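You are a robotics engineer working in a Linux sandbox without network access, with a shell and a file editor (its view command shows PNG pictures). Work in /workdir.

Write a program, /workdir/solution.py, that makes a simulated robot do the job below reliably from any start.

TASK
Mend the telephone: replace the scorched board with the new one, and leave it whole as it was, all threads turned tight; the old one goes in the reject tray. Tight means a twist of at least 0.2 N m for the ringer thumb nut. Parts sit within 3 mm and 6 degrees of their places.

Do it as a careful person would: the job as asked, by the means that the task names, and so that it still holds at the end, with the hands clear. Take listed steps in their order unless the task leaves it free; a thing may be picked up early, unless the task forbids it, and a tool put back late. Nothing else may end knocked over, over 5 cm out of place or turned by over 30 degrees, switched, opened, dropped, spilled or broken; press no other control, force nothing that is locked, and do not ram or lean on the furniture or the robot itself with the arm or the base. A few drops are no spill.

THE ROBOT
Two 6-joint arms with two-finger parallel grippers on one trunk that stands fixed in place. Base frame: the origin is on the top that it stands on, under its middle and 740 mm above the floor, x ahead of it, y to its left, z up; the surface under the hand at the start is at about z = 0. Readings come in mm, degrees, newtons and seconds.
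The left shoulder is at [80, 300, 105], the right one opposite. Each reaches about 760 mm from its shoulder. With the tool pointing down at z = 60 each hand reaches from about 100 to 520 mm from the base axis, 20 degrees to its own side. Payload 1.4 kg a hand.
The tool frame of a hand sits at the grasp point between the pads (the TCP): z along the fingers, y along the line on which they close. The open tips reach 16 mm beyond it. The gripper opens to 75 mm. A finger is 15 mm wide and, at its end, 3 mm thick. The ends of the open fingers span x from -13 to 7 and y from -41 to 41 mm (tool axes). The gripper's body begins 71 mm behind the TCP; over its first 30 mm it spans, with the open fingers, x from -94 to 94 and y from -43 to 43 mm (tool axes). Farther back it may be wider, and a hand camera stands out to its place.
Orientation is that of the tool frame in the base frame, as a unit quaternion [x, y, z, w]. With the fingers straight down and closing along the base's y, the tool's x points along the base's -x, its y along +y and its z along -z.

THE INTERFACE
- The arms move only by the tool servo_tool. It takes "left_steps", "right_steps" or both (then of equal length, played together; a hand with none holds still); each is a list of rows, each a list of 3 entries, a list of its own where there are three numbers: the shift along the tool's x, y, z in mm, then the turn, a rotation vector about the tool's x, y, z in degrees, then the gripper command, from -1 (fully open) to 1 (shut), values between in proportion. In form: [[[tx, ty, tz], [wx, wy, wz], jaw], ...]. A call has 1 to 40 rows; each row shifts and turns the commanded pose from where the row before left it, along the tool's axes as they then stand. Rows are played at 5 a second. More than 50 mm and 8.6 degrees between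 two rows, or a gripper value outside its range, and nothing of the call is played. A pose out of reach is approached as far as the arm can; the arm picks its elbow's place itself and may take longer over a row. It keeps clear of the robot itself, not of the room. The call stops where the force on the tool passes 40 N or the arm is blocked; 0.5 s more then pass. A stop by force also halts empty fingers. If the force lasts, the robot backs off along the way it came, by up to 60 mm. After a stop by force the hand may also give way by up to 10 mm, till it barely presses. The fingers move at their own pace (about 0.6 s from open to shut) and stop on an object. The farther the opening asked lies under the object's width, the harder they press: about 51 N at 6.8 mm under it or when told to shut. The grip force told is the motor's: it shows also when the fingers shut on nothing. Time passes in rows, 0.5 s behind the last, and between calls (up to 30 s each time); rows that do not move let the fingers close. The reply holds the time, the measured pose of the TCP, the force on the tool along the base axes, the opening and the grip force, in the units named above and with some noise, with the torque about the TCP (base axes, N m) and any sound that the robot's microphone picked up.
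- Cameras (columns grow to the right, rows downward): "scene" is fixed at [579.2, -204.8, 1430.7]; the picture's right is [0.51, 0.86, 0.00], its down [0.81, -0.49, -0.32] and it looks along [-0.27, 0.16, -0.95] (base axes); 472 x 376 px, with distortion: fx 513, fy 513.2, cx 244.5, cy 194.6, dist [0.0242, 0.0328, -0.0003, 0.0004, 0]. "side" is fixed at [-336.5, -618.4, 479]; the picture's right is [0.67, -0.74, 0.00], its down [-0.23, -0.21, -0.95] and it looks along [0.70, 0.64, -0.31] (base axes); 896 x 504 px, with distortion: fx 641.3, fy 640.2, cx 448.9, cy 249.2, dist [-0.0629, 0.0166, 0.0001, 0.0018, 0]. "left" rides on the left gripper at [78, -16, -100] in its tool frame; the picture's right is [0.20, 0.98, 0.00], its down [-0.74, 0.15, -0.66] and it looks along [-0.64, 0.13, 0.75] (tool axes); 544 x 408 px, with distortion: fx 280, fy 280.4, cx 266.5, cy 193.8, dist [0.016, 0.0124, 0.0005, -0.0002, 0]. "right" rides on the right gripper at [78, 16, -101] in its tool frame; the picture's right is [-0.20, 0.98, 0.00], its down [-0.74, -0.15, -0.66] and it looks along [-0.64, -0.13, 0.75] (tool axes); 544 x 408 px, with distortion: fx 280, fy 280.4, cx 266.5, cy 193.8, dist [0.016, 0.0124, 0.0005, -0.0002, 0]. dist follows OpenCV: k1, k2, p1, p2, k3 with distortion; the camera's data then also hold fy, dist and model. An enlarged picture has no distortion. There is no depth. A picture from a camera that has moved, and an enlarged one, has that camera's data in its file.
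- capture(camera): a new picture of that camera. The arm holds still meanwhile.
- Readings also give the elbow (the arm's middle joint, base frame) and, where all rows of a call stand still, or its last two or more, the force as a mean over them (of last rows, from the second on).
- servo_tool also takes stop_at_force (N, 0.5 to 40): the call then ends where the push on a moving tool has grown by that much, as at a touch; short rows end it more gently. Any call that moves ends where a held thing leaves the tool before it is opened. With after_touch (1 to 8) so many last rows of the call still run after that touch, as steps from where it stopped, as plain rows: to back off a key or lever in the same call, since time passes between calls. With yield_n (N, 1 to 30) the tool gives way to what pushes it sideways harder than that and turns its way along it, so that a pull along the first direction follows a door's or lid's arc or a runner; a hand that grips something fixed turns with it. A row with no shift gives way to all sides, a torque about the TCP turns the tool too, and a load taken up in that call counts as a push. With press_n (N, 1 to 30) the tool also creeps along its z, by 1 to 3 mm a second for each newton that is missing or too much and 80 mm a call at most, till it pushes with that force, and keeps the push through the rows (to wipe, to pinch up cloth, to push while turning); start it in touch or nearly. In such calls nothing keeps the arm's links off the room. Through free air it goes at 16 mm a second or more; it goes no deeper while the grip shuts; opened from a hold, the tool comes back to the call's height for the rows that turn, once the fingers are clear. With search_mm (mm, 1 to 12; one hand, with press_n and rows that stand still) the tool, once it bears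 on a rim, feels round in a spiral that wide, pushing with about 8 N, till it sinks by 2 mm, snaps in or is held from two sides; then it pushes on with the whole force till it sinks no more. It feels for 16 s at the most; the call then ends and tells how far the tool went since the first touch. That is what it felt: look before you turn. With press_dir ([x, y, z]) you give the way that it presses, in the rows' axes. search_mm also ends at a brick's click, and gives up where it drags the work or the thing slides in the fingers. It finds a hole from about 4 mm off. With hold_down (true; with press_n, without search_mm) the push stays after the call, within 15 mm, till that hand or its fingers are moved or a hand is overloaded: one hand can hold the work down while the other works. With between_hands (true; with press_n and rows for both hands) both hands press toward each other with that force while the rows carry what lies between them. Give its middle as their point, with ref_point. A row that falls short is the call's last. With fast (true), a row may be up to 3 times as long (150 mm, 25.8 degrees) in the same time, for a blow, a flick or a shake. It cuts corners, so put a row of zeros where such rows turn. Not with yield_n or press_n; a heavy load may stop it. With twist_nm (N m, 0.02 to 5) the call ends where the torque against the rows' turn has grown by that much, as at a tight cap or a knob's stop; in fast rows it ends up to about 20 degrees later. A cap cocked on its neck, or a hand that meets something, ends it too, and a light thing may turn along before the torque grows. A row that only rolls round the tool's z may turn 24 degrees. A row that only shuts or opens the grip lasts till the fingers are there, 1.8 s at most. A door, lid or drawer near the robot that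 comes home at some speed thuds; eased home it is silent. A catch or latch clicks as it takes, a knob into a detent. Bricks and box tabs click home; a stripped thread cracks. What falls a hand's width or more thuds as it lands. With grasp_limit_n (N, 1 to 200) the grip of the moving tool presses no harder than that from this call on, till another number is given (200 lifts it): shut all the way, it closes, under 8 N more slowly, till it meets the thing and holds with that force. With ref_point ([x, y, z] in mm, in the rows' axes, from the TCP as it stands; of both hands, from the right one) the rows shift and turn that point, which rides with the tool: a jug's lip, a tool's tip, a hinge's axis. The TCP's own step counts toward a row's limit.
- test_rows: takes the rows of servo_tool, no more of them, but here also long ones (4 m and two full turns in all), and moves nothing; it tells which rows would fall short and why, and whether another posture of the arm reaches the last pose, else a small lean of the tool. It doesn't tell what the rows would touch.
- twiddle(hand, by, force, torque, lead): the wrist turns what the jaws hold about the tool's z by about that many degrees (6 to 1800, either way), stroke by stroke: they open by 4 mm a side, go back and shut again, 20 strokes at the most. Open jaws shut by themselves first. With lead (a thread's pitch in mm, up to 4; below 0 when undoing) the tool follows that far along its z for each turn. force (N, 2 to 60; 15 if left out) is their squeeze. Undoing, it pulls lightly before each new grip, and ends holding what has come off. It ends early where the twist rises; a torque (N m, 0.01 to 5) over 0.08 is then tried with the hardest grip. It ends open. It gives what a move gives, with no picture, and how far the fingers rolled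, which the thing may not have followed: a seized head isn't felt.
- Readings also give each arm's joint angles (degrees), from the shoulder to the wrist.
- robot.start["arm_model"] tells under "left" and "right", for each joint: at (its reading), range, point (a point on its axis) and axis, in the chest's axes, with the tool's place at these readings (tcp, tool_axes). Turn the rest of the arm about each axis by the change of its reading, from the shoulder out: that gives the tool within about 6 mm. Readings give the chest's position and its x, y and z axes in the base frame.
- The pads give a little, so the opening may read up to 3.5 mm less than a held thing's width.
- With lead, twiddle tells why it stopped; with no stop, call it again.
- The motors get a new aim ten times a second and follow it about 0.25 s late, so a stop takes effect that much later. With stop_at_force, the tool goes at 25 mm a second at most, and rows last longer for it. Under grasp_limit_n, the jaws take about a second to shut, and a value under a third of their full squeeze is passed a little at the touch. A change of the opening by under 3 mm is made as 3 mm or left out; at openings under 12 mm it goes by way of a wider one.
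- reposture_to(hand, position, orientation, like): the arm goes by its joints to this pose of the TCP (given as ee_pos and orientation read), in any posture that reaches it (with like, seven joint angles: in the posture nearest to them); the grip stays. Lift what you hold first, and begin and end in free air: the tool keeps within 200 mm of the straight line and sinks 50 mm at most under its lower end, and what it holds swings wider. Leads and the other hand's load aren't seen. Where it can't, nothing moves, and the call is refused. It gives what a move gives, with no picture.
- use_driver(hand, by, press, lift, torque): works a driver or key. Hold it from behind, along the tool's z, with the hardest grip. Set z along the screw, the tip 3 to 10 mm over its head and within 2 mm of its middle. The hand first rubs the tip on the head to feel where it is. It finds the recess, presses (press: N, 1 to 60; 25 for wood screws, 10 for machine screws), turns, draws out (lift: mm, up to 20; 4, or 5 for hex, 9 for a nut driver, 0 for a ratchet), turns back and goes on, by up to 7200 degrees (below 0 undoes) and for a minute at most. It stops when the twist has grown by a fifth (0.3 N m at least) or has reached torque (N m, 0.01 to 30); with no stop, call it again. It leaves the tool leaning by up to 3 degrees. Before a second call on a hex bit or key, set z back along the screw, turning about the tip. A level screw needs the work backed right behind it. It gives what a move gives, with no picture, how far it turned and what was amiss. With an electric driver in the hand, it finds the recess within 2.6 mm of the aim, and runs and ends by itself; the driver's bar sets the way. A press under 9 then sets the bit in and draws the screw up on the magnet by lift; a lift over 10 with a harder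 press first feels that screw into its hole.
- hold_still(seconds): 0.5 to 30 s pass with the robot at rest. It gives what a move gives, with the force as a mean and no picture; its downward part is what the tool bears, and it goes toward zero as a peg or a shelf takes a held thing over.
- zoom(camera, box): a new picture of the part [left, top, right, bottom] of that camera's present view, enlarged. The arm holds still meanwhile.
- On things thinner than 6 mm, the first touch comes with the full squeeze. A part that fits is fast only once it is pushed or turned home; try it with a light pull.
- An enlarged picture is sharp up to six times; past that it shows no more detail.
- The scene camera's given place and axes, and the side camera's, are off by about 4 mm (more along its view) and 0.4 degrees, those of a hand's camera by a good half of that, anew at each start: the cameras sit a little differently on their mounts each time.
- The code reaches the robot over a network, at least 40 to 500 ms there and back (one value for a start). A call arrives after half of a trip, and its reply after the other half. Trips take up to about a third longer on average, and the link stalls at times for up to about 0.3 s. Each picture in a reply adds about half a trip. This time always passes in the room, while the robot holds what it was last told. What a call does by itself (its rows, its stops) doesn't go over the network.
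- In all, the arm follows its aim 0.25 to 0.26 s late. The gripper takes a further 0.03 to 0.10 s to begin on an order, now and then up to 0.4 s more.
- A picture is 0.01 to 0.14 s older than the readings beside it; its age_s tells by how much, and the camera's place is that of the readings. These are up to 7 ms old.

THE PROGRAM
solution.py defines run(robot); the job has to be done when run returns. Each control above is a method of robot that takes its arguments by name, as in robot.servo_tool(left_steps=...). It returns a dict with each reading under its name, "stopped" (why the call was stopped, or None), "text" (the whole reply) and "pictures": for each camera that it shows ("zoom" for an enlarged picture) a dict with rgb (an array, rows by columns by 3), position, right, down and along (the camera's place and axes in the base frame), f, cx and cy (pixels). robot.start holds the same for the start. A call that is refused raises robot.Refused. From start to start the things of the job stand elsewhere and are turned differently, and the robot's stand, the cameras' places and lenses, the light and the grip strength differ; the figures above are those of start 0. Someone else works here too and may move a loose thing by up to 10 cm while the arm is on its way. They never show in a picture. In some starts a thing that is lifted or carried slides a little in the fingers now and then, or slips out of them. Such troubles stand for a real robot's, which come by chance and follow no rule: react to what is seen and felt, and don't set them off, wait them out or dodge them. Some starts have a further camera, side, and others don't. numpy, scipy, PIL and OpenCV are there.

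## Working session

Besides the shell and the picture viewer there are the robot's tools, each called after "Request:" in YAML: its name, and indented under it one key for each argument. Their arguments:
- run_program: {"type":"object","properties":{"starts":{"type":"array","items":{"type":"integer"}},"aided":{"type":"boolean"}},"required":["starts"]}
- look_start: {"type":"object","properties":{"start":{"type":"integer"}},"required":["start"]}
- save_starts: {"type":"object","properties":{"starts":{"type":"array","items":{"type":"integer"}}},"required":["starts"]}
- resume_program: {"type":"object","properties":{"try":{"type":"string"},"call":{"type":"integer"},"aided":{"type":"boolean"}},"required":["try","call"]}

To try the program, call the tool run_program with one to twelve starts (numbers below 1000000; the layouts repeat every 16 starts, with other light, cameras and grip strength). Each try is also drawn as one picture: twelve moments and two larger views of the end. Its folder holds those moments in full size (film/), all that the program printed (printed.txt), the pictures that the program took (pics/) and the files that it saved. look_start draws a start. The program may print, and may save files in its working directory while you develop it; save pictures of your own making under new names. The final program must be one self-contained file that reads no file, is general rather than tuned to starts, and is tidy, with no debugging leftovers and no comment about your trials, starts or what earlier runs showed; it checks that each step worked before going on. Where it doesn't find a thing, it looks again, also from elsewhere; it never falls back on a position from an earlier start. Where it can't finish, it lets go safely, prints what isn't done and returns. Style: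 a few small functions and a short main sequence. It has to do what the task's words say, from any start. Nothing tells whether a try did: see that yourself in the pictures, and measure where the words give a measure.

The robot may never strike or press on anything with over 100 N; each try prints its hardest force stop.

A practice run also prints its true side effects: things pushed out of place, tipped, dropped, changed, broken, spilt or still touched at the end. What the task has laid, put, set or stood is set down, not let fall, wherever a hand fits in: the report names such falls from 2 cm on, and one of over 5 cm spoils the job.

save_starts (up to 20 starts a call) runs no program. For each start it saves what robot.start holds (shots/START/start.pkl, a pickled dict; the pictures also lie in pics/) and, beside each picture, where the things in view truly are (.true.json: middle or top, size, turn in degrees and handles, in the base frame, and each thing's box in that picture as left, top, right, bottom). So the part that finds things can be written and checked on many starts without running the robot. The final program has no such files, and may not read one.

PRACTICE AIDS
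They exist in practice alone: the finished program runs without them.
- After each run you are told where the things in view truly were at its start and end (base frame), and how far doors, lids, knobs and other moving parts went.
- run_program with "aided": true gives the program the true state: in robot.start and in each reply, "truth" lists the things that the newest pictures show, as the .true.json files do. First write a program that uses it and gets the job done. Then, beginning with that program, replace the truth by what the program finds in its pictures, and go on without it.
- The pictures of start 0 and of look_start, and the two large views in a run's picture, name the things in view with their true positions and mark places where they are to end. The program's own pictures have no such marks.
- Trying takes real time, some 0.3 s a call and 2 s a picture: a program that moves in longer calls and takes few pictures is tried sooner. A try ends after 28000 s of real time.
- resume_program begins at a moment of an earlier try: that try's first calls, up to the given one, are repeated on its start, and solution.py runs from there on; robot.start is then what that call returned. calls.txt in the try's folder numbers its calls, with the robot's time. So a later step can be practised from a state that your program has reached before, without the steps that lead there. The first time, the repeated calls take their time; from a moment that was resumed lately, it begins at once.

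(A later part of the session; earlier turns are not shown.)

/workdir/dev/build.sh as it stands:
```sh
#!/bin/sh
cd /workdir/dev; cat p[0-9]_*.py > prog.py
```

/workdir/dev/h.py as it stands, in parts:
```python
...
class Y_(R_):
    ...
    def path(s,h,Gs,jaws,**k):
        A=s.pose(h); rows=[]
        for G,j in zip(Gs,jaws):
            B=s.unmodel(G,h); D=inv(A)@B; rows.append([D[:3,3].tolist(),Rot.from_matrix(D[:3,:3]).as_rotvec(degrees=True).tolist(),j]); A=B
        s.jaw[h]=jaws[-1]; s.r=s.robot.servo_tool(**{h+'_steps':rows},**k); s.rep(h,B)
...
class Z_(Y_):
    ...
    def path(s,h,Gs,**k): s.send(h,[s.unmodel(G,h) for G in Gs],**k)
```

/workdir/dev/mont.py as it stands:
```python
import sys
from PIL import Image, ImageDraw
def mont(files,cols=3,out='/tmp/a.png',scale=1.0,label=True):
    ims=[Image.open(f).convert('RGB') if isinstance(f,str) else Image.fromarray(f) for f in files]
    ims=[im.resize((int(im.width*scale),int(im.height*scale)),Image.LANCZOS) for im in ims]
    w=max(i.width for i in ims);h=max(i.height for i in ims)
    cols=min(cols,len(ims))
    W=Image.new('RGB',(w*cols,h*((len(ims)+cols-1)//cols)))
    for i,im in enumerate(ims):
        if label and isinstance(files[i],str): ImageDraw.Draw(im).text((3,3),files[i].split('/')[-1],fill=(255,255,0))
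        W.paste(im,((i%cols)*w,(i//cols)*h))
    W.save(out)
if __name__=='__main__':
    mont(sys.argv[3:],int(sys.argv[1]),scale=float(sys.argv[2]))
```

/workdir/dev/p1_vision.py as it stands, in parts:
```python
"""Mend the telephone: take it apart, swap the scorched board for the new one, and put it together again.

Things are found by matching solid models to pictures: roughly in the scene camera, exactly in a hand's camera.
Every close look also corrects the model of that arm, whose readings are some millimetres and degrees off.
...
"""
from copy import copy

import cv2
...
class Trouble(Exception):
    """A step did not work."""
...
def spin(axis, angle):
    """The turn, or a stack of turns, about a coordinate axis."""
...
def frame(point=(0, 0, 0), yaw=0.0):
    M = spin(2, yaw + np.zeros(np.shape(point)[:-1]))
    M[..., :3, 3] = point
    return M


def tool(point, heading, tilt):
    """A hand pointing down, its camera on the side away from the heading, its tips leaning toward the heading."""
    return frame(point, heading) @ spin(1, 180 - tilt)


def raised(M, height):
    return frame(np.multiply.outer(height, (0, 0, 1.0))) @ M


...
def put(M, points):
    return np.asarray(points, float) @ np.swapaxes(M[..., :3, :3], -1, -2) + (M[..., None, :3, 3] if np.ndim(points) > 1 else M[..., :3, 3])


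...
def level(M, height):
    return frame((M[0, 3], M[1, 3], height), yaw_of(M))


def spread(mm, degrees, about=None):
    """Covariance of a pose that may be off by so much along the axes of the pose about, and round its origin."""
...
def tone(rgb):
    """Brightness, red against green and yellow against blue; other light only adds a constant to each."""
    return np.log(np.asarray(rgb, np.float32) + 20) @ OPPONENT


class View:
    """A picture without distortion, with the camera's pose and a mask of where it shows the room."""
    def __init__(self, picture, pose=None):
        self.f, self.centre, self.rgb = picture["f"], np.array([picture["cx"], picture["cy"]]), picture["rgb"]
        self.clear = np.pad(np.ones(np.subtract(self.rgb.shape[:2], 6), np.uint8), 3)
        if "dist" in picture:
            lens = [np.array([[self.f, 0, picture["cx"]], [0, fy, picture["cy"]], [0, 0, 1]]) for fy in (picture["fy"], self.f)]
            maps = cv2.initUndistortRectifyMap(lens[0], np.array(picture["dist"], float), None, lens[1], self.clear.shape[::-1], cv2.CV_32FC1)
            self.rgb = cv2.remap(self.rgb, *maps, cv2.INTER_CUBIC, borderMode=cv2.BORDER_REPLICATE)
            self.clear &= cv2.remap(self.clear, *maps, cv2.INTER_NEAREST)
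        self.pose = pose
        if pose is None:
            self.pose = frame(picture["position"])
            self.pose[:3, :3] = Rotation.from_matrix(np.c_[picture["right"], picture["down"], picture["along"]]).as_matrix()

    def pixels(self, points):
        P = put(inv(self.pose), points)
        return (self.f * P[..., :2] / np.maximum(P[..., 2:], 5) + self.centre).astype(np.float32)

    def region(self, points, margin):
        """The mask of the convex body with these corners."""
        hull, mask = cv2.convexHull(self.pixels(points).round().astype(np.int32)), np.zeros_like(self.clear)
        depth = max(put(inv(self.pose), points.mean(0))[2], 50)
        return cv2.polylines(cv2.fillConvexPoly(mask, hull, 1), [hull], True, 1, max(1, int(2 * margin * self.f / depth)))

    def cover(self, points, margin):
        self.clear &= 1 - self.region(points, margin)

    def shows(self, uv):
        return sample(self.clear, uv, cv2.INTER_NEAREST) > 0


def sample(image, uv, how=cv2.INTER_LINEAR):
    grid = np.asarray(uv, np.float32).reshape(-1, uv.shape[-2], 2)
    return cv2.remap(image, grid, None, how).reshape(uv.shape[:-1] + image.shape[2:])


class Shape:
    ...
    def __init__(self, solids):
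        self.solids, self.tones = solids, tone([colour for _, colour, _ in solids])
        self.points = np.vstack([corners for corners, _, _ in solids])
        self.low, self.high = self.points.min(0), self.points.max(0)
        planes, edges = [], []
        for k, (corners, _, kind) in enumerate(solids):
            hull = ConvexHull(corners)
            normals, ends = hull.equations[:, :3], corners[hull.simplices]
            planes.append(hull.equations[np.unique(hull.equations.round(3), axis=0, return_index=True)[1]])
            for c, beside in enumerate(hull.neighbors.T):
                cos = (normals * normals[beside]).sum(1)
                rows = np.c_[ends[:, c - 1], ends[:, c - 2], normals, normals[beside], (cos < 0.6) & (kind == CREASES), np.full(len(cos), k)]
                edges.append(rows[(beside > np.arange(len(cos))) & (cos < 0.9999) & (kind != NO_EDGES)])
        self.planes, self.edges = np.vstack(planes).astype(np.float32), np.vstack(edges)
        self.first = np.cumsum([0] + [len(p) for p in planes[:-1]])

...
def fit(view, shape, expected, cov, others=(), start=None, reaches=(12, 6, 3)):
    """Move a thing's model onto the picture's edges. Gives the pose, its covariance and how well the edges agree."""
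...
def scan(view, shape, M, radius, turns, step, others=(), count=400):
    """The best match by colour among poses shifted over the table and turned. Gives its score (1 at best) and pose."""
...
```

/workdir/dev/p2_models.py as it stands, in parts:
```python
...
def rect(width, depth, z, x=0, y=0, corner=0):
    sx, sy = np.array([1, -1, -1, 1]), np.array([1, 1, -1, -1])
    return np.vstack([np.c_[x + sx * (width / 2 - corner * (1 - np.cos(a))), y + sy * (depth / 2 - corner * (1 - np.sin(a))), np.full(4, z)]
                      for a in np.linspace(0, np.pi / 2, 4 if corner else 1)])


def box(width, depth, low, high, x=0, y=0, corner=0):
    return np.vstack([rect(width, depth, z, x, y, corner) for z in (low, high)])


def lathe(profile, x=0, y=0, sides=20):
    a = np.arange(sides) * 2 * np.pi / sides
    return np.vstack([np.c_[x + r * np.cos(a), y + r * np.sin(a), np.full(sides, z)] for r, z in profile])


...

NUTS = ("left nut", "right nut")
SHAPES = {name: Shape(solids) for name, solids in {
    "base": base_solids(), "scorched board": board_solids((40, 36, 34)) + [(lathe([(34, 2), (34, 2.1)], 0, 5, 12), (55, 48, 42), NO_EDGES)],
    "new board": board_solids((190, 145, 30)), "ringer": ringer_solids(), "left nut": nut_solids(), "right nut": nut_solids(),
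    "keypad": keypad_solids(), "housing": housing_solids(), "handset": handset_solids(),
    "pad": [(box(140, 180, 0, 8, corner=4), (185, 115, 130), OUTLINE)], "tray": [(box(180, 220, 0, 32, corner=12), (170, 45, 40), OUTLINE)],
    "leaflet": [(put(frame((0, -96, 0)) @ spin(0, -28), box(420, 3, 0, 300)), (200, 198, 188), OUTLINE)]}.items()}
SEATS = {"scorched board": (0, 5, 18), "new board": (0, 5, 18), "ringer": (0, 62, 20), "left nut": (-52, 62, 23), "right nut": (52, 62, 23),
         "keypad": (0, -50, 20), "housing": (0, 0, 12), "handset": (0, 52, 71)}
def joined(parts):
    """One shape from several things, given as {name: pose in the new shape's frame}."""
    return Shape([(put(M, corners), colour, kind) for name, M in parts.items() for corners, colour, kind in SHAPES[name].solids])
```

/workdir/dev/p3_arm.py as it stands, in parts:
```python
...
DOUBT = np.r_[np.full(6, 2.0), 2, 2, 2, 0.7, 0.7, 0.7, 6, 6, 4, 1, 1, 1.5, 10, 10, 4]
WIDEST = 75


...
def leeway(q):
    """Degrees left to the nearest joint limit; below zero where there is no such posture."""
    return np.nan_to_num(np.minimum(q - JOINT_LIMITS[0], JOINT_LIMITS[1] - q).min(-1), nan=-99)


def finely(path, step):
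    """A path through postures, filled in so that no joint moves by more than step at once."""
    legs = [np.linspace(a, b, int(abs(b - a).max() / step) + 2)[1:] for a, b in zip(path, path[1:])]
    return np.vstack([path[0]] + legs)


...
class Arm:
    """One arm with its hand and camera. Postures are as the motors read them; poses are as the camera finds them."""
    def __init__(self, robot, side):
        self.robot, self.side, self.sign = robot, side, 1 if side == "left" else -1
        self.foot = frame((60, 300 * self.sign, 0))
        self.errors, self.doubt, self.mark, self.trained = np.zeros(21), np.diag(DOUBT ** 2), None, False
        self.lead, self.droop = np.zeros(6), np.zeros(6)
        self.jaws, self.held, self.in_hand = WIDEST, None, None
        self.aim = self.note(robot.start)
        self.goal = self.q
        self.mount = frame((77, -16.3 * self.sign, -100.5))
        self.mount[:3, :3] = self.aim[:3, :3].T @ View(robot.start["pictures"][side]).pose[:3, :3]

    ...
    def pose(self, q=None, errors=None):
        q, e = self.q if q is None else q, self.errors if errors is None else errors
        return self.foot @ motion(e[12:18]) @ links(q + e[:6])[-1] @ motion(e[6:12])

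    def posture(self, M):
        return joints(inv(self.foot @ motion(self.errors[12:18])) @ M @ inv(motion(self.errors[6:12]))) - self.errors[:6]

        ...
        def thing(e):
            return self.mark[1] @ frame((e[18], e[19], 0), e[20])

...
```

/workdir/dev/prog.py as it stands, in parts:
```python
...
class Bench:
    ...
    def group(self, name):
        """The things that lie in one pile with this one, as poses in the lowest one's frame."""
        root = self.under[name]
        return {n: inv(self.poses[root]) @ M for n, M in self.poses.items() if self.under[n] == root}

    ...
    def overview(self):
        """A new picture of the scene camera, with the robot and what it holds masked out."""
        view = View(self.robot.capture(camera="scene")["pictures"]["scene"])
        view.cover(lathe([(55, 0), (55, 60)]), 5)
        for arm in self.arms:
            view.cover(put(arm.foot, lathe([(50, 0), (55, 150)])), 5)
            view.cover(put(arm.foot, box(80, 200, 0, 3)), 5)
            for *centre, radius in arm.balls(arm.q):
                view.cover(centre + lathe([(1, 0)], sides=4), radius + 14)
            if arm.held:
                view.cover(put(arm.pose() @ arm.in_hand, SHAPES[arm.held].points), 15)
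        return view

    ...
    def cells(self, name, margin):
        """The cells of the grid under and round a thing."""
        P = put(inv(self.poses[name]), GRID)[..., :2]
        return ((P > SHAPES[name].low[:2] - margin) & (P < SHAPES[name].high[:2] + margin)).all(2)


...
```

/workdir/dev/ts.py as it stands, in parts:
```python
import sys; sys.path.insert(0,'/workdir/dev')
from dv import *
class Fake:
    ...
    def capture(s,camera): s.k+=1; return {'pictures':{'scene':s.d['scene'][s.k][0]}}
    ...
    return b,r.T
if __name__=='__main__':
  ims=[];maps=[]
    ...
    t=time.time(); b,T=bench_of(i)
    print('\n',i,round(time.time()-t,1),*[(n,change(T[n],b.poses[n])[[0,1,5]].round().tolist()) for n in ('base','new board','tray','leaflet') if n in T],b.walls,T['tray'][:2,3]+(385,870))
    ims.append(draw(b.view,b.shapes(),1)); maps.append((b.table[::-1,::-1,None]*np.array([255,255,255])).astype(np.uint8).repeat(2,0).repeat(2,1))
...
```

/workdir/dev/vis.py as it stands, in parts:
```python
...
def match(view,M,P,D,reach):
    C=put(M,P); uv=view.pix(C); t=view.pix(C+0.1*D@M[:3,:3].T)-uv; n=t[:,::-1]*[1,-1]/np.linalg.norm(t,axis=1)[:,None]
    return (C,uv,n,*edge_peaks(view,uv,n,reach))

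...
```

```bash
cd /workdir/dev; cat > p4_bench.py <<'E'
# ---------------------------------------------------------------- what is where

CELL = 10
GRID = np.stack(np.meshgrid(np.arange(-300, 900, CELL), np.arange(-1100, 1200, CELL), 0, indexing="ij"), -1)[:, :, 0].astype(float)
ALL_ROUND = np.arange(0, 360, 12)
HOME, FOLDED = np.array([0, -32, 105, 80, 0, 0]), np.array([0, -10, 100, 80, 0, 0])
WHOLE_PHONE = {"base": np.eye(4), **{name: frame(seat) for name, seat in SEATS.items() if name != "new board"}}
LOW_THINGS = 45


class Bench:
    """The robot and what it knows: the poses of the things not in a hand, which sit in the telephone, where the table is bare."""

    def __init__(self, robot):
        self.robot, self.arms = robot, [Arm(robot, side) for side in ("left", "right")]
        self.poses, self.floors, self.seated, self.tight = {}, {}, set(WHOLE_PHONE), set(NUTS)
        self.table = self.walls = self.kept_free = None
        self.chance = np.random.default_rng(0)

    def root(self, name):
        return "base" if name in self.seated else name

    def pile(self, name):
        """The things that lie in one pile with this one, as poses in the lowest one's frame."""
        return {n: inv(self.poses[self.root(name)]) @ M for n, M in self.poses.items() if self.root(n) == self.root(name)}

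    def shift(self, root, M):
        self.poses.update({name: M @ offset for name, offset in self.pile(root).items()})

    def seat(self, name):
        return self.poses["base"] @ frame(SEATS[name])

    def shapes(self, but=()):
        return [(SHAPES[name], M) for name, M in self.poses.items() if name not in but]

    def overview(self):
        """A new picture of the scene camera, with the robot and what it holds masked out."""
        view = View(self.robot.capture(camera="scene")["pictures"]["scene"])
        view.cover(lathe([(55, 0), (55, 60)]), 5)
        for arm in self.arms:
            view.cover(put(arm.foot, lathe([(50, 0), (55, 200)])), 5)
            view.cover(put(arm.foot, box(80, 200, 0, 3)), 5)
            for *centre, radius in arm.balls(arm.q):
                view.cover(centre + lathe([(1, 0)], sides=4), radius + 14)
            if arm.held:
                view.cover(put(arm.pose() @ arm.in_hand, SHAPES[arm.held].points), 15)
        return view

    def obstacles(self, arm, but):
        """Boxes (pose, low corner, high corner) that this arm has to keep clear of."""
        other = self.arms[arm is self.arms[0]]
        along = other.foot @ spin(2, other.q[0])
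        balls = other.balls(other.q)
        P, r = put(inv(along), balls[:, :3]), balls[:, 3:]
        return [(M, SHAPES[name].low, SHAPES[name].high) for name, M in self.poses.items() if name not in (*but, "leaflet")] + [
            (self.poses["leaflet"] @ SHEET, (-220, -10, 0), (220, 120, 310)), (np.eye(4), (-250, -50, 0), (50, 50, 800)),
            (frame((self.walls[0], 0, 0)), (0, -2000, 0), (500, 2000, 2000)), (frame((0, self.walls[1], 0)), (-2000, 0, 0), (2000, 500, 2000)),
            (along, (P - r).min(0), (P + r).max(0)), (other.foot, (-55, -55, 0), (55, 55, 300))]

    def room(self, arm, q, load=None, but=(), floor=LOW_THINGS):
        """The least gap between the arm, with its load (name, pose in hand), and all else, for each of a stack of postures."""
        balls = arm.balls(q)
        if load:
            shape = SHAPES[load[0]]
            points = put(arm.pose(q) @ load[1], shape.hull)
            balls = np.concatenate([balls, np.pad(points, ((0, 0), (0, 0), (0, 1)))], 1)
        own = gap(balls[:, ARM_BALLS:], arm.foot, (-48, -48, 0), (48, 48, 220))
        return np.min([gap(balls, *thing) for thing in self.obstacles(arm, but)] + [own, (balls[..., 2] - balls[..., 3]).min(1) - floor], axis=0)


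def gap(balls, M, low, high):
    P = put(inv(M), balls[..., :3])
    beyond = np.maximum(low - P, P - high)
    return (norm(np.maximum(beyond, 0), axis=-1) + np.minimum(beyond.max(-1), 0) - balls[..., 3]).min(-1)


def cells(name, M, margin):
    """The cells of the grid under and round a thing."""
    P = put(inv(M), GRID)[..., :2]
    return ((P > SHAPES[name].low[:2] - margin) & (P < SHAPES[name].high[:2] + margin)).all(2)


def bare_cells(view):
    """The cells of the grid that a scene picture shows to be bare table."""
    uv = view.pixels(GRID)
    shown, tones = view.shows(uv), sample(cv2.GaussianBlur(tone(view.rgb), (0, 0), 0.6), uv)
    near = tones[shown & (abs(GRID[..., :2] - (200, 0)) < (200, 500)).all(2)]
    usual = np.median(near[near[:, 2] < np.median(near[:, 2])], axis=0)
    bare = shown & (norm((tones - usual) * (0.25, 1, 1), axis=2) < 0.12)
    return cv2.morphologyEx(bare.astype(np.uint8), cv2.MORPH_OPEN, np.ones((3, 3))) > 0


def search(view, shape, centres, radius, others, turns=ALL_ROUND):
    """Look for a thing round each of these poses, from coarse to fine. Gives the best score and pose."""
    step = min(20, 0.3 * (shape.high - shape.low)[:2].min())
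    found = sorted((scan(view, shape, M, radius, turns, step, others, 300) for M in centres), key=lambda match: -match[0])
    found = [scan(view, shape, M, 2 * step, turns - turns[len(turns) // 2], step / 2, others, 500) for _, M in found[:3]]
    return scan(view, shape, max(found, key=lambda match: match[0])[1], step, np.arange(-9, 10, 3), step / 5, others, 800)


def look_round_arms(bench):
    """One scene picture, pieced together from several with the arms in different postures."""
    view = bench.overview()
    for arm in bench.arms:
        arm.home = HOME + (arm.q[0], 0, 0, 0, 0, 0)
        arm.follow([arm.q - (0, 12, 0, 0, 0, 0), arm.home])
    for swing in (35, 0):
        for arm in bench.arms:
            folded = FOLDED + (arm.home[0], 0, 0, 0, 0, 0)
            arm.follow([folded, folded - (swing * arm.sign, 0, 0, 0, 0, 0) if swing else arm.home])
        later = bench.overview()
        view.rgb, view.clear = np.where(later.clear[..., None], later.rgb, view.rgb), view.clear | later.clear
    return view


def survey(bench):
    """Find the things, the bare table and the walls at its far edges."""
    reach = np.vstack([arm.balls(arm.q) for arm in bench.arms])
    whole = look_round_arms(bench)
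    bare, view = bare_cells(whole), copy(whole)
    low, high = GRID[bare].min(0), GRID[bare].max(0)
    bench.walls = np.maximum(high[:2], (reach[:, :2] + reach[:, 3:]).max(0))
    view.clear = view.clear & view.region(rect(*(high - low)[:2], 0, *(high + low)[:2] / 2), 0)
    tiles = [frame((x, y, 0)) for x in (130, 400) for y in np.arange(-540, 1000, 270)]
    for pile in ({"tray": np.eye(4)}, {"pad": np.eye(4), "new board": frame((0, 0, 8))}, WHOLE_PHONE, {"leaflet": np.eye(4)}):
        shape = joined(pile)
        if "leaflet" in pile:
            behind = [frame((bench.walls[0] - 150, bench.poses["base"][1, 3] + y, 0), -90) for y in range(-300, 301, 150)]
            score, M = search(view, shape, behind, 120, bench.shapes(), np.arange(-20, 21, 5))
        else:
            score, M = search(view, shape, tiles, 200, bench.shapes())
        M = level(fit(whole, shape, M, spread((15, 15, 0.1), (0.01, 0.01, 6)), bench.shapes(), reaches=(10, 6, 3))[0], 0)
        bench.poses.update({name: M @ offset for name, offset in pile.items()})
        view.cover(put(M, shape.points), 5)
    bench.floors = {name: M[2, 3] for name, M in bench.poses.items()}
    bench.table = bare | np.any([cells(name, bench.poses[name], 20) for name in ("base", "pad", "tray")], axis=0)


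E
cat > p5_plan.py <<'E'
# ---------------------------------------------------------------- choosing grips, places and ways

PAD = np.array([-3, 0, 10])
BOARD_GRIPS = [((0, 7.8, 13), heading, 27.7 if heading % 180 else 21.5, 44) for heading in (0, 90, 180, 270)]
NUT_GRIPS = [((0, 0, 30), heading, 23.5, 44) for heading in range(0, 360, 30)]
# Where the pads touch, the hand's heading, the thing's width there, and how wide the jaws open for it.
GRIPS = {"handset": [((0, 0, 34), heading, 34.4, 52) for heading in (0, 180)],
         "housing": [((0, 52, 72), heading, 21.3, 32) for heading in (0, 180)],
         "keypad": [((0, 0, 17), heading, 55.2, 72) for heading in (90, 270)],
         "ringer": [((x, 0, 11), heading, 41, 54) for x in (-22.4, 22.4) for heading in (0, 180)],
         "scorched board": BOARD_GRIPS, "new board": BOARD_GRIPS, "left nut": NUT_GRIPS, "right nut": NUT_GRIPS}
Grip = namedtuple("Grip", "arm hand width wide tilt")


def hand_at(point, heading, tilt):
    return tool(point, heading, tilt) @ frame(-PAD)


def grips(bench, name):
    """All ways to hold a thing, with the hand's pose in the thing's frame."""
    for arm, (point, heading, width, wide), tilt in product(bench.arms, GRIPS[name], range(0, 43 if "board" in name else 31, 6)):
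        between_cradles = frame((7 - 0.33 * tilt, 0, 0)) if name == "housing" else np.eye(4)
        yield Grip(arm, hand_at(point, heading, tilt) @ between_cradles, width, wide, tilt)


def lifted(M):
    """A thing's pose, or a stack of them, when it has come straight up to where it is clear."""
    return raised(M, np.maximum(73 - M[..., 2, 3], 50))


def effort(bench, name, grip, poses, among=()):
    """How awkward it is to have a thing at each of these poses and to lift it from there; inf where it can't be done."""
    arm, cost = grip.arm, np.full(len(poses), np.inf)
    low, high = arm.posture(poses @ grip.hand), arm.posture(lifted(poses) @ grip.hand)
    spare = np.minimum(leeway(low), leeway(high))
    can = spare > 3
    if can.any():
        room = np.minimum(bench.room(arm, low[can], None, (name, *among), -99), bench.room(arm, high[can], (name, inv(grip.hand)), (name, *among), -99))
        reach = norm(poses[can, :2, 3] - arm.foot[:2, 3], axis=1)
        cost[can] = np.where(room > 6, np.maximum(14 - spare[can], 0) / 4 + np.maximum(35 - room, 0) / 12 + reach / 400 + (grip.tilt / 25) ** 2, np.inf)
    return cost


def effort_now(bench, name, grip):
    return effort(bench, name, grip, bench.poses[name][None], bench.pile(name))[0]


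def choose_grip(bench, name, goals, among):
    """The easiest way to bring a thing to one of the goals in one grip. Gives the cost, the grip and the goal."""
    best = (np.inf, None, None)
    for grip in grips(bench, name):
        now = effort_now(bench, name, grip)
        if now < best[0]:
            cost = now + effort(bench, name, grip, goals, among)
            if cost.min() < best[0]:
                best = (cost.min(), grip, goals[cost.argmin()])
    return best


def spots(bench, name, count=700):
    """Poses on the bare table where a thing has room, and what it costs that they are cramped or far from the telephone."""
    free = bench.table.copy()
    for other, M in list(bench.poses.items()) + [("housing", bench.kept_free)] * (name == "handset" and bench.kept_free is not None):
        free &= ~cells(other, M, 0) | (other == name and name not in bench.seated)
    room = cv2.distanceTransform(free.astype(np.uint8), cv2.DIST_L2, 5) * CELL - CELL / 2
    near = GRID[free & (norm(GRID - bench.poses["base"][:3, 3], axis=2) < 600)]
    poses = frame(bench.chance.choice(near, 30 * count), bench.chance.uniform(0, 360, 30 * count))
    room = sample(room, (put(poses, SHAPES[name].hull) - GRID[0, 0])[..., 1::-1] / CELL).min(1)
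    keep = np.flatnonzero(room > 15)[:count]
    cramped = np.maximum(35 + 0.6 * SHAPES[name].high[2] - room[keep], 0) / 20
    return poses[keep], cramped + norm(poses[keep, :3, 3] - bench.poses["base"][:3, 3], axis=1) / 300


def choose_spot(bench, name, goals, among):
    """The easiest way to put a thing down on the table so that it can be brought to one of the goals from there."""
    poses, cost = spots(bench, name)
    ways, first, second = list(grips(bench, name)), [], []
    for grip in ways:
        now, later = effort_now(bench, name, grip), effort(bench, name, grip, goals, among).min()
        there = effort(bench, name, grip, poses) if min(now, later) < np.inf else np.full(len(poses), np.inf)
        first.append(now + there)
        second.append(later + there)
    cost = cost + np.min(first, axis=0) + np.min(second, axis=0)
    if not np.isfinite(cost).any():
        return np.inf, None, None
    best = cost.argmin()
    return cost[best], ways[np.argmin(first, axis=0)[best]], poses[best]


def find_way(bench, arm, goal):
    """Postures that lead to the goal clear of everything: straight there, or by way of one or two others."""
    start, load = arm.goal, arm.held and (arm.held, arm.in_hand)
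    ends = np.array([start, goal])
    at_ends = bench.room(arm, ends, load)

    def needed(q):
        return np.minimum(18, (at_ends - 3 + 0.8 * abs(q[:, None, :4] - ends[:, :4]).max(2)).min(1))

    def clear(a, b):
        q = finely([a, b], 3)
        return (bench.room(arm, q, load) > needed(q)).all()

    if clear(start, goal):
        return [goal]
    share = bench.chance.uniform(-0.1, 1.1, (1000, 6))
    vias = start + share * (goal - start)
    vias[:, 1:4] += bench.chance.uniform(0, 1, (1000, 1)) * (FOLDED - vias)[:, 1:4]
    vias += bench.chance.normal(0, 10, vias.shape)
    vias = vias[leeway(vias) > 3]
    vias = vias[bench.room(arm, vias, load) > 20]
    out, back = [], []
    for via in vias[np.argsort(norm(vias[:, None] - ends, axis=2).sum(1))][:250]:
        reached = clear(start, via), clear(via, goal)
        if all(reached):
            return [via, goal]
        out, back = out + [via] * int(reached[0]), back + [via] * int(reached[1])
    for a, b in product(out[:15], back[:15]):
        if clear(a, b):
            return [a, b, goal]
    raise Trouble(f"there is no clear way for the {arm.side} arm")


def go_home(bench, arm):
    if abs(arm.q - arm.home).max() > 3:
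        arm.follow(find_way(bench, arm, arm.home))


def travel(bench, arm, M):
    """Bring the hand to a pose, the other arm having made room."""
    go_home(bench, bench.arms[arm is bench.arms[0]])
    goal = arm.posture(M)
    if leeway(goal) < 0:
        raise Trouble("the place is out of reach")
    arm.follow(find_way(bench, arm, goal), 25 if arm.held else 35)


def viewpoints(bench, arm, name, distances, margin):
    """Poses of the empty hand, well clear of everything, whose camera faces a thing; the nearest to its present posture first."""
    M, shape = bench.poses[name], SHAPES[name]
    hands = np.array([tool(put(M, (shape.low + shape.high) / 2), heading, tilt) @ frame(arm.mount[:3, 2] * (125 - distance))
                      for heading, tilt, distance in product(range(0, 360, 15), (-10, 0, 10, 20, 30), distances)])
    hands = hands[leeway(arm.posture(hands)) > 5]
    hands = hands[bench.room(arm, arm.posture(hands)) > margin] if len(hands) else hands
    return hands[np.argsort(norm(arm.posture(hands) - arm.q, axis=1))]


E
python3 - <<'E'
s=open('p1_vision.py').read()
s=s.replace("from copy import copy\n","from collections import namedtuple\nfrom copy import copy\nfrom itertools import product\n")
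s=s.replace('''        planes, edges = [], []
''','''        steps = [np.linspace(a, b, int((b - a) / 45) + 2) for a, b in zip(self.low, self.high)]
        self.hull = np.array(list(product(steps[0], steps[1], steps[2][[0, -1]])))
        planes, edges = [], []
''')
open('p1_vision.py','w').write(s)
s=open('p2_models.py').read()
s=s.replace('put(frame((0, -96, 0)) @ spin(0, -28), box(420, 3, 0, 300))','put(SHEET, box(420, 3, 0, 300))').replace('NUTS = (','SHEET = frame((0, -96, 0)) @ spin(0, -28)\nNUTS = (')
open('p2_models.py','w').write(s)
s=open('p3_arm.py').read()
s=s.replace("WIDEST = 75\n","WIDEST, ARM_BALLS = 75, 12\n").replace("self.goal = self.q\n        self.mount","self.goal = self.home = self.q\n        self.mount")
open('p3_arm.py','w').write(s)
E
./build.sh
cat > tp.py <<'E'
import sys; sys.path.insert(0,'/workdir/dev')
from dv import *
from ts import Fake
def bench_of(i):
    r=Fake(i); b=Bench(r); prog.HOME,keep=FOLDED,prog.HOME
    order=[0,2,1]; r.d['scene']=[r.d['scene'][k] for k in order]
    def follow(a,path,*x,**k): a.q=a.goal=np.array(path[-1],float)
    prog.Arm.follow=follow; survey(b); prog.HOME=keep
    for a in b.arms: a.home=a.q=a.goal=HOME+(a.home[0],0,0,0,0,0)
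    if i==5: b.poses['leaflet']=frame((590,740,0),-90)
    return b,r.T
def tray_goals(b): return np.array([b.poses['tray']@frame((0,0,4),a) for a in (0,180)])
def pic(b,arms=()):
    im=(b.table[...,None]*np.array([90,110,140])).astype(np.uint8).repeat(3,0).repeat(3,1)
    px=lambda P:((P[:,1::-1]-GRID[0,0,1::-1])*.3+1).astype(np.int32)
    for n,M in b.poses.items():
        S=SHAPES[n]; c=(S.low+S.high)/2; cv2.polylines(im,[px(put(M,rect(*(S.high-S.low)[:2],0,*c[:2])))],True,(255,255,255) if n in b.seated else (255,255,0))
    return np.ascontiguousarray(im[::-1,::-1][40:330])
if __name__=='__main__':
  ims=[]
  for i in map(int,sys.argv[1:]):
    b,T=bench_of(i); t=time.time(); txt=[]
    def do(name,c,g,goal):
        if g is None: txt.append(f'{name} FAIL'); return
        a=g.arm
        try:
            a.jaws=g.wide; travel(b,a,lifted(b.poses[name])@g.hand); del b.poses[name]; b.seated.discard(name); a.held,a.in_hand,a.jaws=name,inv(g.hand),g.width
            travel(b,a,lifted(goal)@g.hand)
        except Trouble as e: txt.append('!!'+str(e))
        a.held=None; b.poses[name]=goal; txt.append(f'{name[:4]} {a.side[0]}{g.tilt}:{c:.0f}')
    b.kept_free=choose_spot(b,'housing',b.seat('housing')[None],b.seated)[2]
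    for name in ('handset','housing','keypad','left nut','right nut','ringer'):
        do(name,*choose_spot(b,name,b.seat(name)[None],b.seated))
    ims.append(pic(b))
    for name,goals,among in (('scorched board',tray_goals(b),['tray']),('new board',b.seat('new board')[None],b.seated)):
        d=choose_grip(b,name,goals,among); r=choose_spot(b,name,goals,among); txt.append(f'({d[0]:.0f}/{r[0]:.0f})')
        if d[0]>r[0]: do(name,*r); d=choose_grip(b,name,goals,among)
        do(name,*d)
    b.seated.add('new board')
    for name in ('ringer','left nut','right nut','keypad','housing','handset'):
        do(name,*choose_grip(b,name,b.seat(name)[None],b.seated)); b.seated.add(name)
    print(i,round(time.time()-t),' '.join(txt),flush=True)
  mont(ims,2,out=f'/tmp/p{sys.argv[1]}.png')
E
(python3 tp.py 0 1 2 3 4 5 6 7 > /tmp/o1 2>&1 & python3 tp.py 8 9 10 11 12 13 14 15 > /tmp/o2 2>&1; wait); cat /tmp/o1 /tmp/o2; python3 mont.py 2 0.7 /tmp/p0.png /tmp/p8.png
```

```text
0 11 hand l18:7 housing FAIL keyp l12:7 left r18:6 righ r12:5 ring r12:6 (2/inf) scor r12:2 (4/inf) new  l0:4 ringer FAIL left l24:7 right nut FAIL keyp l12:2 hous l18:3 hand l18:3
1 18 hand r6:10 hous r12:12 keyp r0:10 left r0:5 righ r12:6 !!there is no clear way for the right arm ring r12:6 (1/11) scor r0:1 (inf/12) new  l0:12 new board FAIL ring r12:2 left r0:2 righ r12:2 keyp r0:3 hous r12:4 hand r6:4
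2 16 hand l24:10 housing FAIL keyp l18:10 left l0:5 righ l0:6 ring l0:6 (inf/inf) scorched board FAIL (4/inf) new  l0:4 ring l0:2 left l0:1 righ l0:2 keyp l18:4 hous l12:2 hand l24:4
3 9 hand l18:10 hous r30:14 keyp l0:6 left l6:5 righ l18:8 ring r18:8 (2/inf) scor r12:2 (inf/inf) new board FAIL ring r18:3 left r24:7 right nut FAIL keyp r0:6 hous r30:5 handset FAIL
4 17 hand l18:12 hous l18:14 keyp l0:5 left l6:4 righ l6:5 ring l0:6 (2/11) scor l6:2 (inf/inf) new board FAIL ring l6:2 left l6:2 righ l6:2 keyp l0:1 hous l18:5 hand l18:5
5 7 handset FAIL housing FAIL keyp l6:4 left l6:4 righ l6:4 ring l0:5 (2/12) scor l0:2 (inf/inf) new board FAIL ring l0:1 left l6:2 righ l6:1 keyp l6:2 hous l12:7 handset FAIL
6 7 hand r12:12 hous r18:12 keyp r6:6 left r0:5 righ r6:5 ring r0:6 (2/10) scor r0:2 (inf/inf) new board FAIL ring r0:2 left r0:2 righ r6:1 keyp r6:2 hous r18:4 hand r12:5
7 16 hand l12:11 !!there is no clear way for the left arm hous l24:18 keyp l0:8 left l6:6 righ l6:5 !!there is no clear way for the left arm ring l0:7 (2/17) scor l0:2 (inf/inf) new board FAIL !!there is no clear way for the left arm ring l0:2 left l6:2 righ l6:2 keyp l0:3 !!there is no clear way for the left arm hous l24:6 hand l12:5
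8 10 hand l12:6 hous l12:9 keyp l0:6 left l6:4 righ l6:4 ring l0:5 (12/inf) scor l42:12 (4/inf) new  l0:4 ring l0:2 left l6:1 righ l6:1 keyp l0:2 hous l12:2 hand l12:2
9 11 !!there is no clear way for the left arm hand l12:12 hous l24:17 keyp l18:8 left l0:7 righ l18:7 ring l30:14 (inf/inf) scorched board FAIL (4/inf) new  l0:4 ring l30:6 left l0:2 righ l18:3 keyp l18:3 hous l24:6 !!there is no clear way for the left arm hand l12:4
10 12 hand l30:11 housing FAIL keyp l18:17 left r12:5 righ r6:4 ring r6:5 (2/6) scor r0:2 (inf/inf) new board FAIL ring r6:2 left r12:2 righ r6:1 keypad FAIL hous r30:5 handset FAIL
11 12 hand l18:7 hous l18:9 keyp l0:6 left l12:5 righ l6:5 ring l0:5 (inf/inf) scorched board FAIL (inf/inf) new board FAIL ring l0:1 left l12:2 righ l6:2 keyp l0:1 hous l18:3 hand l18:3
12 16 handset FAIL !!there is no clear way for the right arm hous r12:13 keyp r0:4 left r6:4 righ r6:5 ring r12:6 (1/16) scor r0:1 (inf/inf) new board FAIL ring r12:2 left r6:2 righ r6:1 keyp r0:1 !!there is no clear way for the right arm hous r12:4 handset FAIL
13 8 hand r18:7 hous r18:10 keyp l6:4 left l18:6 righ r6:4 ring r6:5 (2/inf) scor r12:2 (inf/inf) new board FAIL ring r6:2 left nut FAIL righ r6:2 keyp r24:5 hous r18:3 hand r18:3
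14 9 hand r18:9 hous r24:17 keyp r0:6 left r12:5 righ r6:5 ring r18:9 (2/inf) scor r6:2 (inf/inf) new board FAIL ring r18:3 left r12:2 righ r6:2 keyp r0:2 hous r24:6 hand r18:3
15 11 hand l18:6 hous r30:17 keyp l0:8 left l0:5 righ r6:4 ring l6:7 (2/inf) scor r12:2 (4/inf) new  l0:4 ring l6:2 left l0:1 righ l24:6 keyp l0:2 housing FAIL hand l18:2
```

View /tmp/a.png

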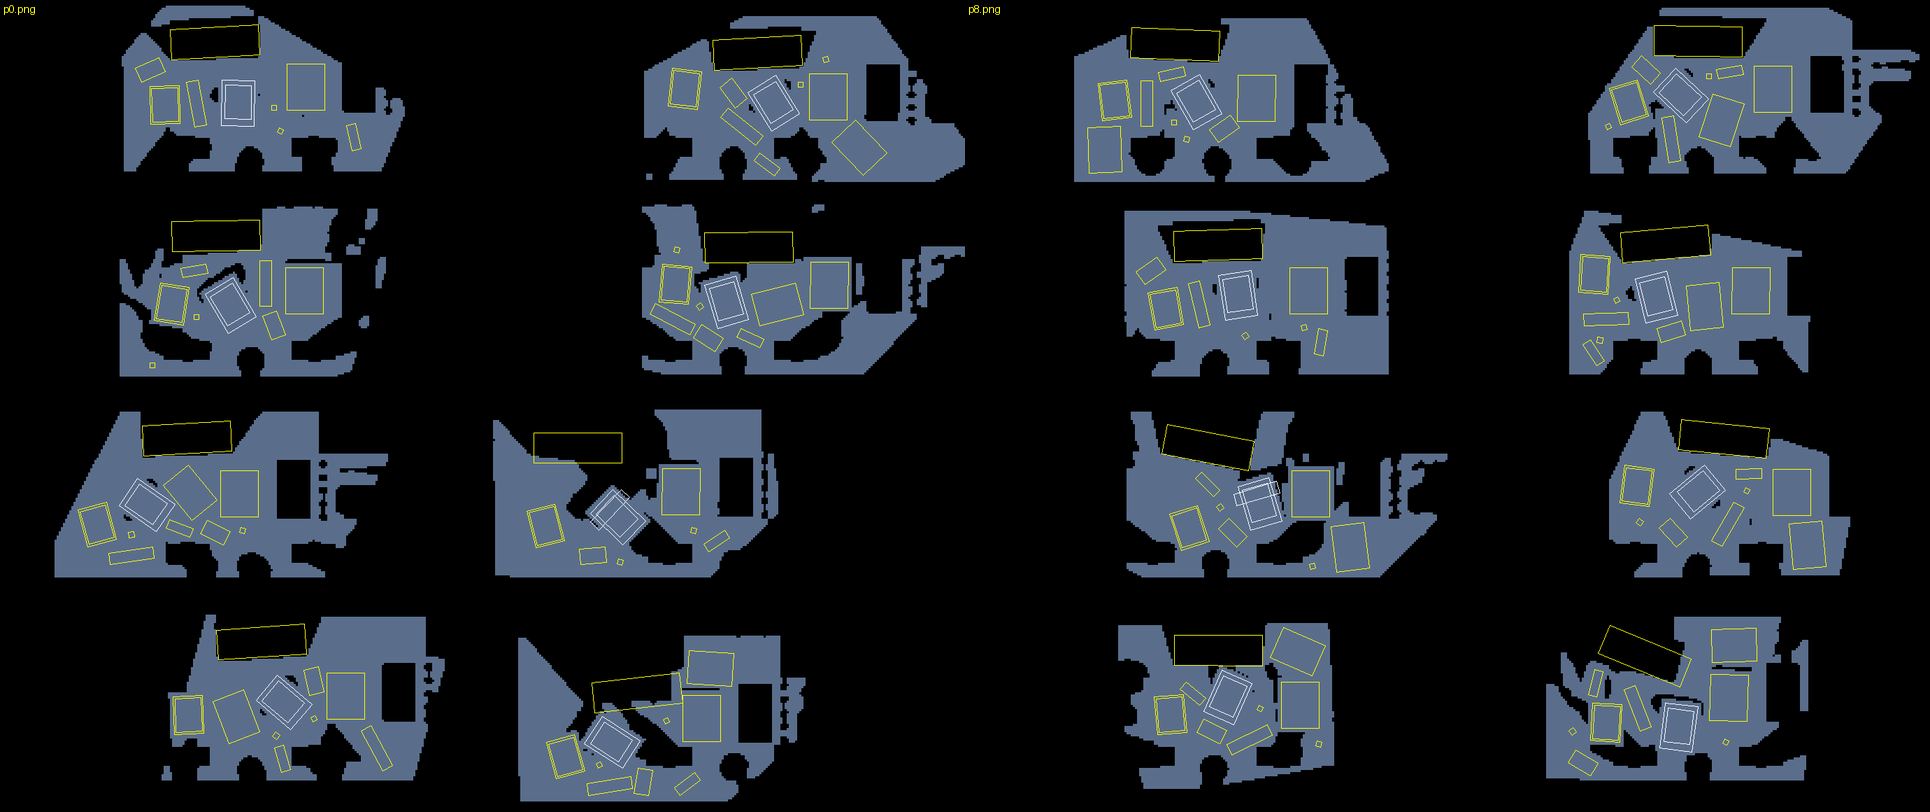

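```bash
cd /workdir/dev; python3 - <<'E'
s=open('p5_plan.py').read()
i=s.index('def lifted('); j=s.index('def find_way(')
s=s[:i]+'''def hover(arm, name, M, hand):
    """The hand's pose straight above its grip on a thing, or a stack of them: well up, or just clear where reach is short."""
    high, low = raised(M, np.maximum(73 - M[..., 2, 3], 58)) @ hand, raised(M, LEAST_LIFT.get(name, 32)) @ hand
    return np.where((leeway(arm.posture(high)) > 7)[..., None, None], high, low)


def effort(bench, name, grip, poses, among=()):
    """How awkward it is to have a thing at each of these poses and to lift it from there; inf where it can't be done."""
    arm, cost, but = grip.arm, np.full(len(poses), np.inf), (name, "pad", *among)
    low, high = arm.posture(poses @ grip.hand), arm.posture(hover(arm, name, poses, grip.hand))
    spare = np.minimum(leeway(low), leeway(high))
    can = spare > 3
    if can.any():
        room = np.minimum(bench.room(arm, low[can], None, but, -99), bench.room(arm, high[can], (name, inv(grip.hand)), but, -99))
        reach = norm(poses[can, :2, 3] - arm.foot[:2, 3], axis=1)
        cost[can] = np.maximum(14 - spare[can], 0) / 4 + np.maximum(30 - room, 0) / 10 + reach / 400 + (grip.tilt / 25) ** 2
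        cost[can] += np.where(room > 6, 0, np.inf)
    return cost


def effort_now(bench, name, grip):
    return effort(bench, name, grip, bench.poses[name][None], bench.pile(name))[0]


def goals_of(bench, name):
    """The poses in which a thing may end, and the things among which it then lies."""
    if name == "scorched board":
        return np.array([bench.poses["tray"] @ frame((0, 0, 4), yaw) for yaw in (0, 180, -12, 12, 168, 192)]), ["tray"]
    return np.array([bench.seat(name) @ spin(2, yaw) for yaw in (range(0, 360, 30) if name in NUTS else [0])]), bench.seated


def choose_grip(bench, name, goals, among=(), steepest=STEEPEST):
    """The easiest way to bring a thing to one of the goals in one grip."""
    best = Move(np.inf, None, None)
    for grip in grips(bench, name, steepest):
        now = effort_now(bench, name, grip)
        if now < best.cost:
            cost = now + effort(bench, name, grip, goals, among)
            if cost.min() < best.cost:
                best = Move(cost.min(), grip, goals[cost.argmin()])
    return best


def free_room(bench, name, poses):
    """How far a thing on the table at each of these poses is from the nearest cell that isn't free."""
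    free = bench.headroom > SHAPES[name].high[2]
    for other, M in bench.poses.items():
        if other != name and other != "leaflet":
            free &= ~cells(other, M, 0)
    room = cv2.distanceTransform(free.astype(np.uint8), cv2.DIST_L2, 5) * CELL - CELL / 2
    return sample(room, (put(poses, SHAPES[name].hull) - GRID[0, 0])[..., 1::-1] / CELL).min(1)


def choose_spot(bench, name, whim=0.0):
    """The easiest way to put a thing down on the table so that it can be brought to its goal from there."""
    near = GRID[(bench.headroom > 0) & (norm(GRID - bench.poses["base"][:3, 3], axis=2) < 700)]
    poses = frame(bench.chance.choice(near, 30000) + bench.chance.uniform(-5, 5, (30000, 3)) * (1, 1, 0), bench.chance.uniform(0, 360, 30000))
    room = free_room(bench, name, poses)
    cost = np.maximum(25 + 0.4 * SHAPES[name].high[2] - room, 0) / 12 + norm(poses[:, :3, 3] - bench.poses["base"][:3, 3], axis=1) / 300
    poses, cost = poses[room > 12][:600], cost[room > 12][:600]
    ways, first, second = list(grips(bench, name, 48)), [], []
    for grip in ways:
        now, later = effort_now(bench, name, grip), effort(bench, name, grip, *goals_of(bench, name)).min() if grip.tilt <= STEEPEST else np.inf
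        there = effort(bench, name, grip, poses) if min(now, later) < np.inf else np.full(len(poses), np.inf)
        first.append(now + there)
        second.append(later + there)
    cost = cost + np.min(first, axis=0) + np.min(second, axis=0) + whim * bench.chance.random(len(poses))
    if not np.isfinite(cost).any():
        return Move(np.inf, None, None)
    best = cost.argmin()
    return Move(cost[best], ways[np.argmin(first, axis=0)[best]], poses[best])


def reserve(bench, name, move):
    """Keep tall things from under the hand at both ends of a move, and note the thing at its end."""
    for M in (bench.poses[name], move.goal):
        for *centre, radius in move.grip.arm.balls(move.grip.arm.posture(M @ move.grip.hand))[ARM_BALLS:]:
            under = norm(GRID[..., :2] - centre[:2], axis=2) < radius
            bench.headroom = np.where(under, np.minimum(bench.headroom, centre[2] - radius - 10), bench.headroom)
    bench.headroom = np.where(cells(name, move.goal, 0), 0, bench.headroom)
    bench.poses[name], bench.seated = move.goal, bench.seated - {name}


def draft(bench, names, whim):
    """A place on the table for each of these things that needs one, and the cost of it all."""
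    future, places, total = copy(bench), {}, 0
    future.poses = dict(bench.poses)
    for name in names:
        move = choose_grip(future, name, *goals_of(future, name)) if "board" in name else None
        if move is None or move.cost > 12:
            move = choose_spot(future, name, whim)
            places[name] = move.goal
        if move.grip and name in places and "board" in name:
            reserve(future, name, move)
            total, move = total + move.cost, choose_grip(future, name, *goals_of(future, name))
        if not move.grip:
            return np.inf, places
        reserve(future, name, move)
        total += move.cost
    return total, places


def plan_places(bench, names):
    """Share out the table among the things that have yet to be put down, the bulky ones first."""
    names = [name for name in ("scorched board", "new board", "housing", "handset", "keypad", "ringer", *NUTS) if name in names]
    for whim in (0, 2, 4, 6, 8, 10):
        cost, bench.places = draft(bench, names, whim)
        if cost < np.inf:
            return
    raise Trouble("there is no room on the table")


'''+s[j:]
s=s.replace('''Grip = namedtuple("Grip", "arm hand width wide tilt")''','''LEAST_LIFT, STEEPEST = {"handset": 47, "housing": 58, "keypad": 42}, 30
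Grip, Move = namedtuple("Grip", "arm hand width wide tilt"), namedtuple("Move", "cost grip goal")''')
s=s.replace('def grips(bench, name):','def grips(bench, name, steepest):').replace('range(0, 43 if "board" in name else 31, 6)','range(0, 1 + (steepest if "board" in name else STEEPEST), 6)')
s=s.replace('NUT_GRIPS = [((0, 0, 30), heading, 23.5, 44) for heading in range(0, 360, 30)]','NUT_GRIPS = [((0, 0, 30), heading, 23.5, 44) for heading in range(0, 360, 60)]')
open('p5_plan.py','w').write(s)
s=open('p4_bench.py').read()
s=s.replace("self.table = self.walls = self.kept_free = None","self.headroom, self.walls, self.places = None, None, {}")
s=s.replace('''    bench.table = bare | np.any([cells(name, bench.poses[name], 20) for name in ("base", "pad", "tray")], axis=0)
''','''    bench.headroom = np.where(open_table(bench, whole, view, bare), 999, 0)
''')
s=s.replace('''def survey(bench):''','''def open_table(bench, whole, unexplained, bare):
    """The bare cells, with the hidden ones among them that aren't near anything unknown."""
    def near(mask, distance):
        return cv2.distanceTransform((~mask).astype(np.uint8), cv2.DIST_L2, 5) * CELL < distance

    uv = whole.pixels(GRID)
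    on_table = ((GRID >= GRID[bare].min(0)) & (GRID <= GRID[bare].max(0))).all(2) & (sample(whole.lit, uv, cv2.INTER_NEAREST) > 0)
    strange = cv2.morphologyEx((unexplained.shows(uv) & ~bare).astype(np.uint8), cv2.MORPH_OPEN, np.ones((3, 3))) > 0
    fixed = [norm(GRID, axis=2) < 60, put(inv(bench.poses["leaflet"]), GRID)[..., 1] > -96] 
    fixed[1] &= abs(put(inv(bench.poses["leaflet"]), GRID)[..., 0]) < 215
    fixed += [(abs(GRID - arm.foot[:3, 3])[..., :2] < (45, 105)).all(2) for arm in bench.arms]
    return (bare | (on_table & near(bare, 150) & ~near(strange, 60))) & ~np.any(fixed, axis=0)


def survey(bench):''')
s=s.replace("view.cover(put(M, shape.points), 5)","view.cover(put(M, shape.points), 15)")
open('p4_bench.py','w').write(s)
s=open('p1_vision.py').read()
s=s.replace("        self.pose = pose\n","        self.pose, self.lit = pose, self.clear.copy()\n")
open('p1_vision.py','w').write(s)
s=open('tp.py').read()
s=s.replace('b.table[...,None]','(b.headroom>0)[...,None]')
i=s.index("    def do(name"); j=s.index("    print(i,round")
s=s[:i]+'''    def do(name,c,g,goal):
        if g is None: txt.append(f'{name} FAIL'); return
        a=g.arm
        try:
            a.jaws=g.wide; travel(b,a,hover(a,name,b.poses[name],g.hand)); del b.poses[name]; b.seated.discard(name); a.held,a.in_hand,a.jaws=name,inv(g.hand),g.width
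            travel(b,a,hover(a,name,goal,g.hand))
        except Trouble as e: txt.append('!!way')
        a.held=None; b.poses[name]=goal; txt.append(f'{name[:4]} {a.side[0]}{g.tilt}:{c:.0f}')
    try: plan_places(b,list(GRIPS))
    except Trouble: print(i,'NO PLAN',{k:v is not None for k,v in b.places.items()}); ims.append(pic(b)); continue
    for name in ('handset','housing','keypad','left nut','right nut','ringer'):
        do(name,*choose_grip(b,name,b.places[name][None]))
    ims.append(pic(b))
    for name in ('scorched board','new board'):
        if name in b.places: txt.append('RELAY'); do(name,*choose_grip(b,name,b.places[name][None],steepest=48)); ims[-1]=pic(b)
        do(name,*choose_grip(b,name,*goals_of(b,name)))
    b.seated.add('new board')
    for name in ('ringer','left nut','right nut','keypad','housing','handset'):
        do(name,*choose_grip(b,name,*goals_of(b,name))); b.seated.add(name)
'''+s[j:]
open('tp.py','w').write(s)
E
./build.sh; cat > tp.sh <<'E'
export OMP_NUM_THREADS=1 OPENBLAS_NUM_THREADS=1
(python3 tp.py 0 1 2 3 4 5 6 7 > /tmp/o1 2>&1 & python3 tp.py 8 9 10 11 12 13 14 15 > /tmp/o2 2>&1; wait); cat /tmp/o1 /tmp/o2; python3 mont.py 2 0.7 /tmp/p0.png /tmp/p8.png
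E
sh tp.sh
```

```text
0 NO PLAN {'housing': True, 'handset': True, 'keypad': False}
1 NO PLAN {'new board': True, 'housing': True, 'handset': True, 'keypad': False}
2 NO PLAN {'housing': True, 'handset': True, 'keypad': False}
3 NO PLAN {'housing': True, 'handset': True, 'keypad': False}
4 NO PLAN {'housing': True, 'handset': True, 'keypad': False}
5 NO PLAN {'new board': True, 'housing': True, 'handset': False}
6 NO PLAN {'new board': True, 'housing': True, 'handset': True, 'keypad': False}
7 NO PLAN {'housing': True, 'handset': False}
8 NO PLAN {'housing': True, 'handset': True, 'keypad': False}
9 NO PLAN {'housing': True, 'handset': True, 'keypad': False}
10 NO PLAN {'housing': True, 'handset': True, 'keypad': False}
11 NO PLAN {'scorched board': True, 'housing': True, 'handset': True, 'keypad': False}
12 NO PLAN {'housing': True, 'handset': True, 'keypad': False}
13 NO PLAN {'housing': True, 'handset': True, 'keypad': False}
14 NO PLAN {'housing': True, 'handset': True, 'keypad': False}
15 NO PLAN {'housing': True, 'handset': True, 'keypad': False}
```

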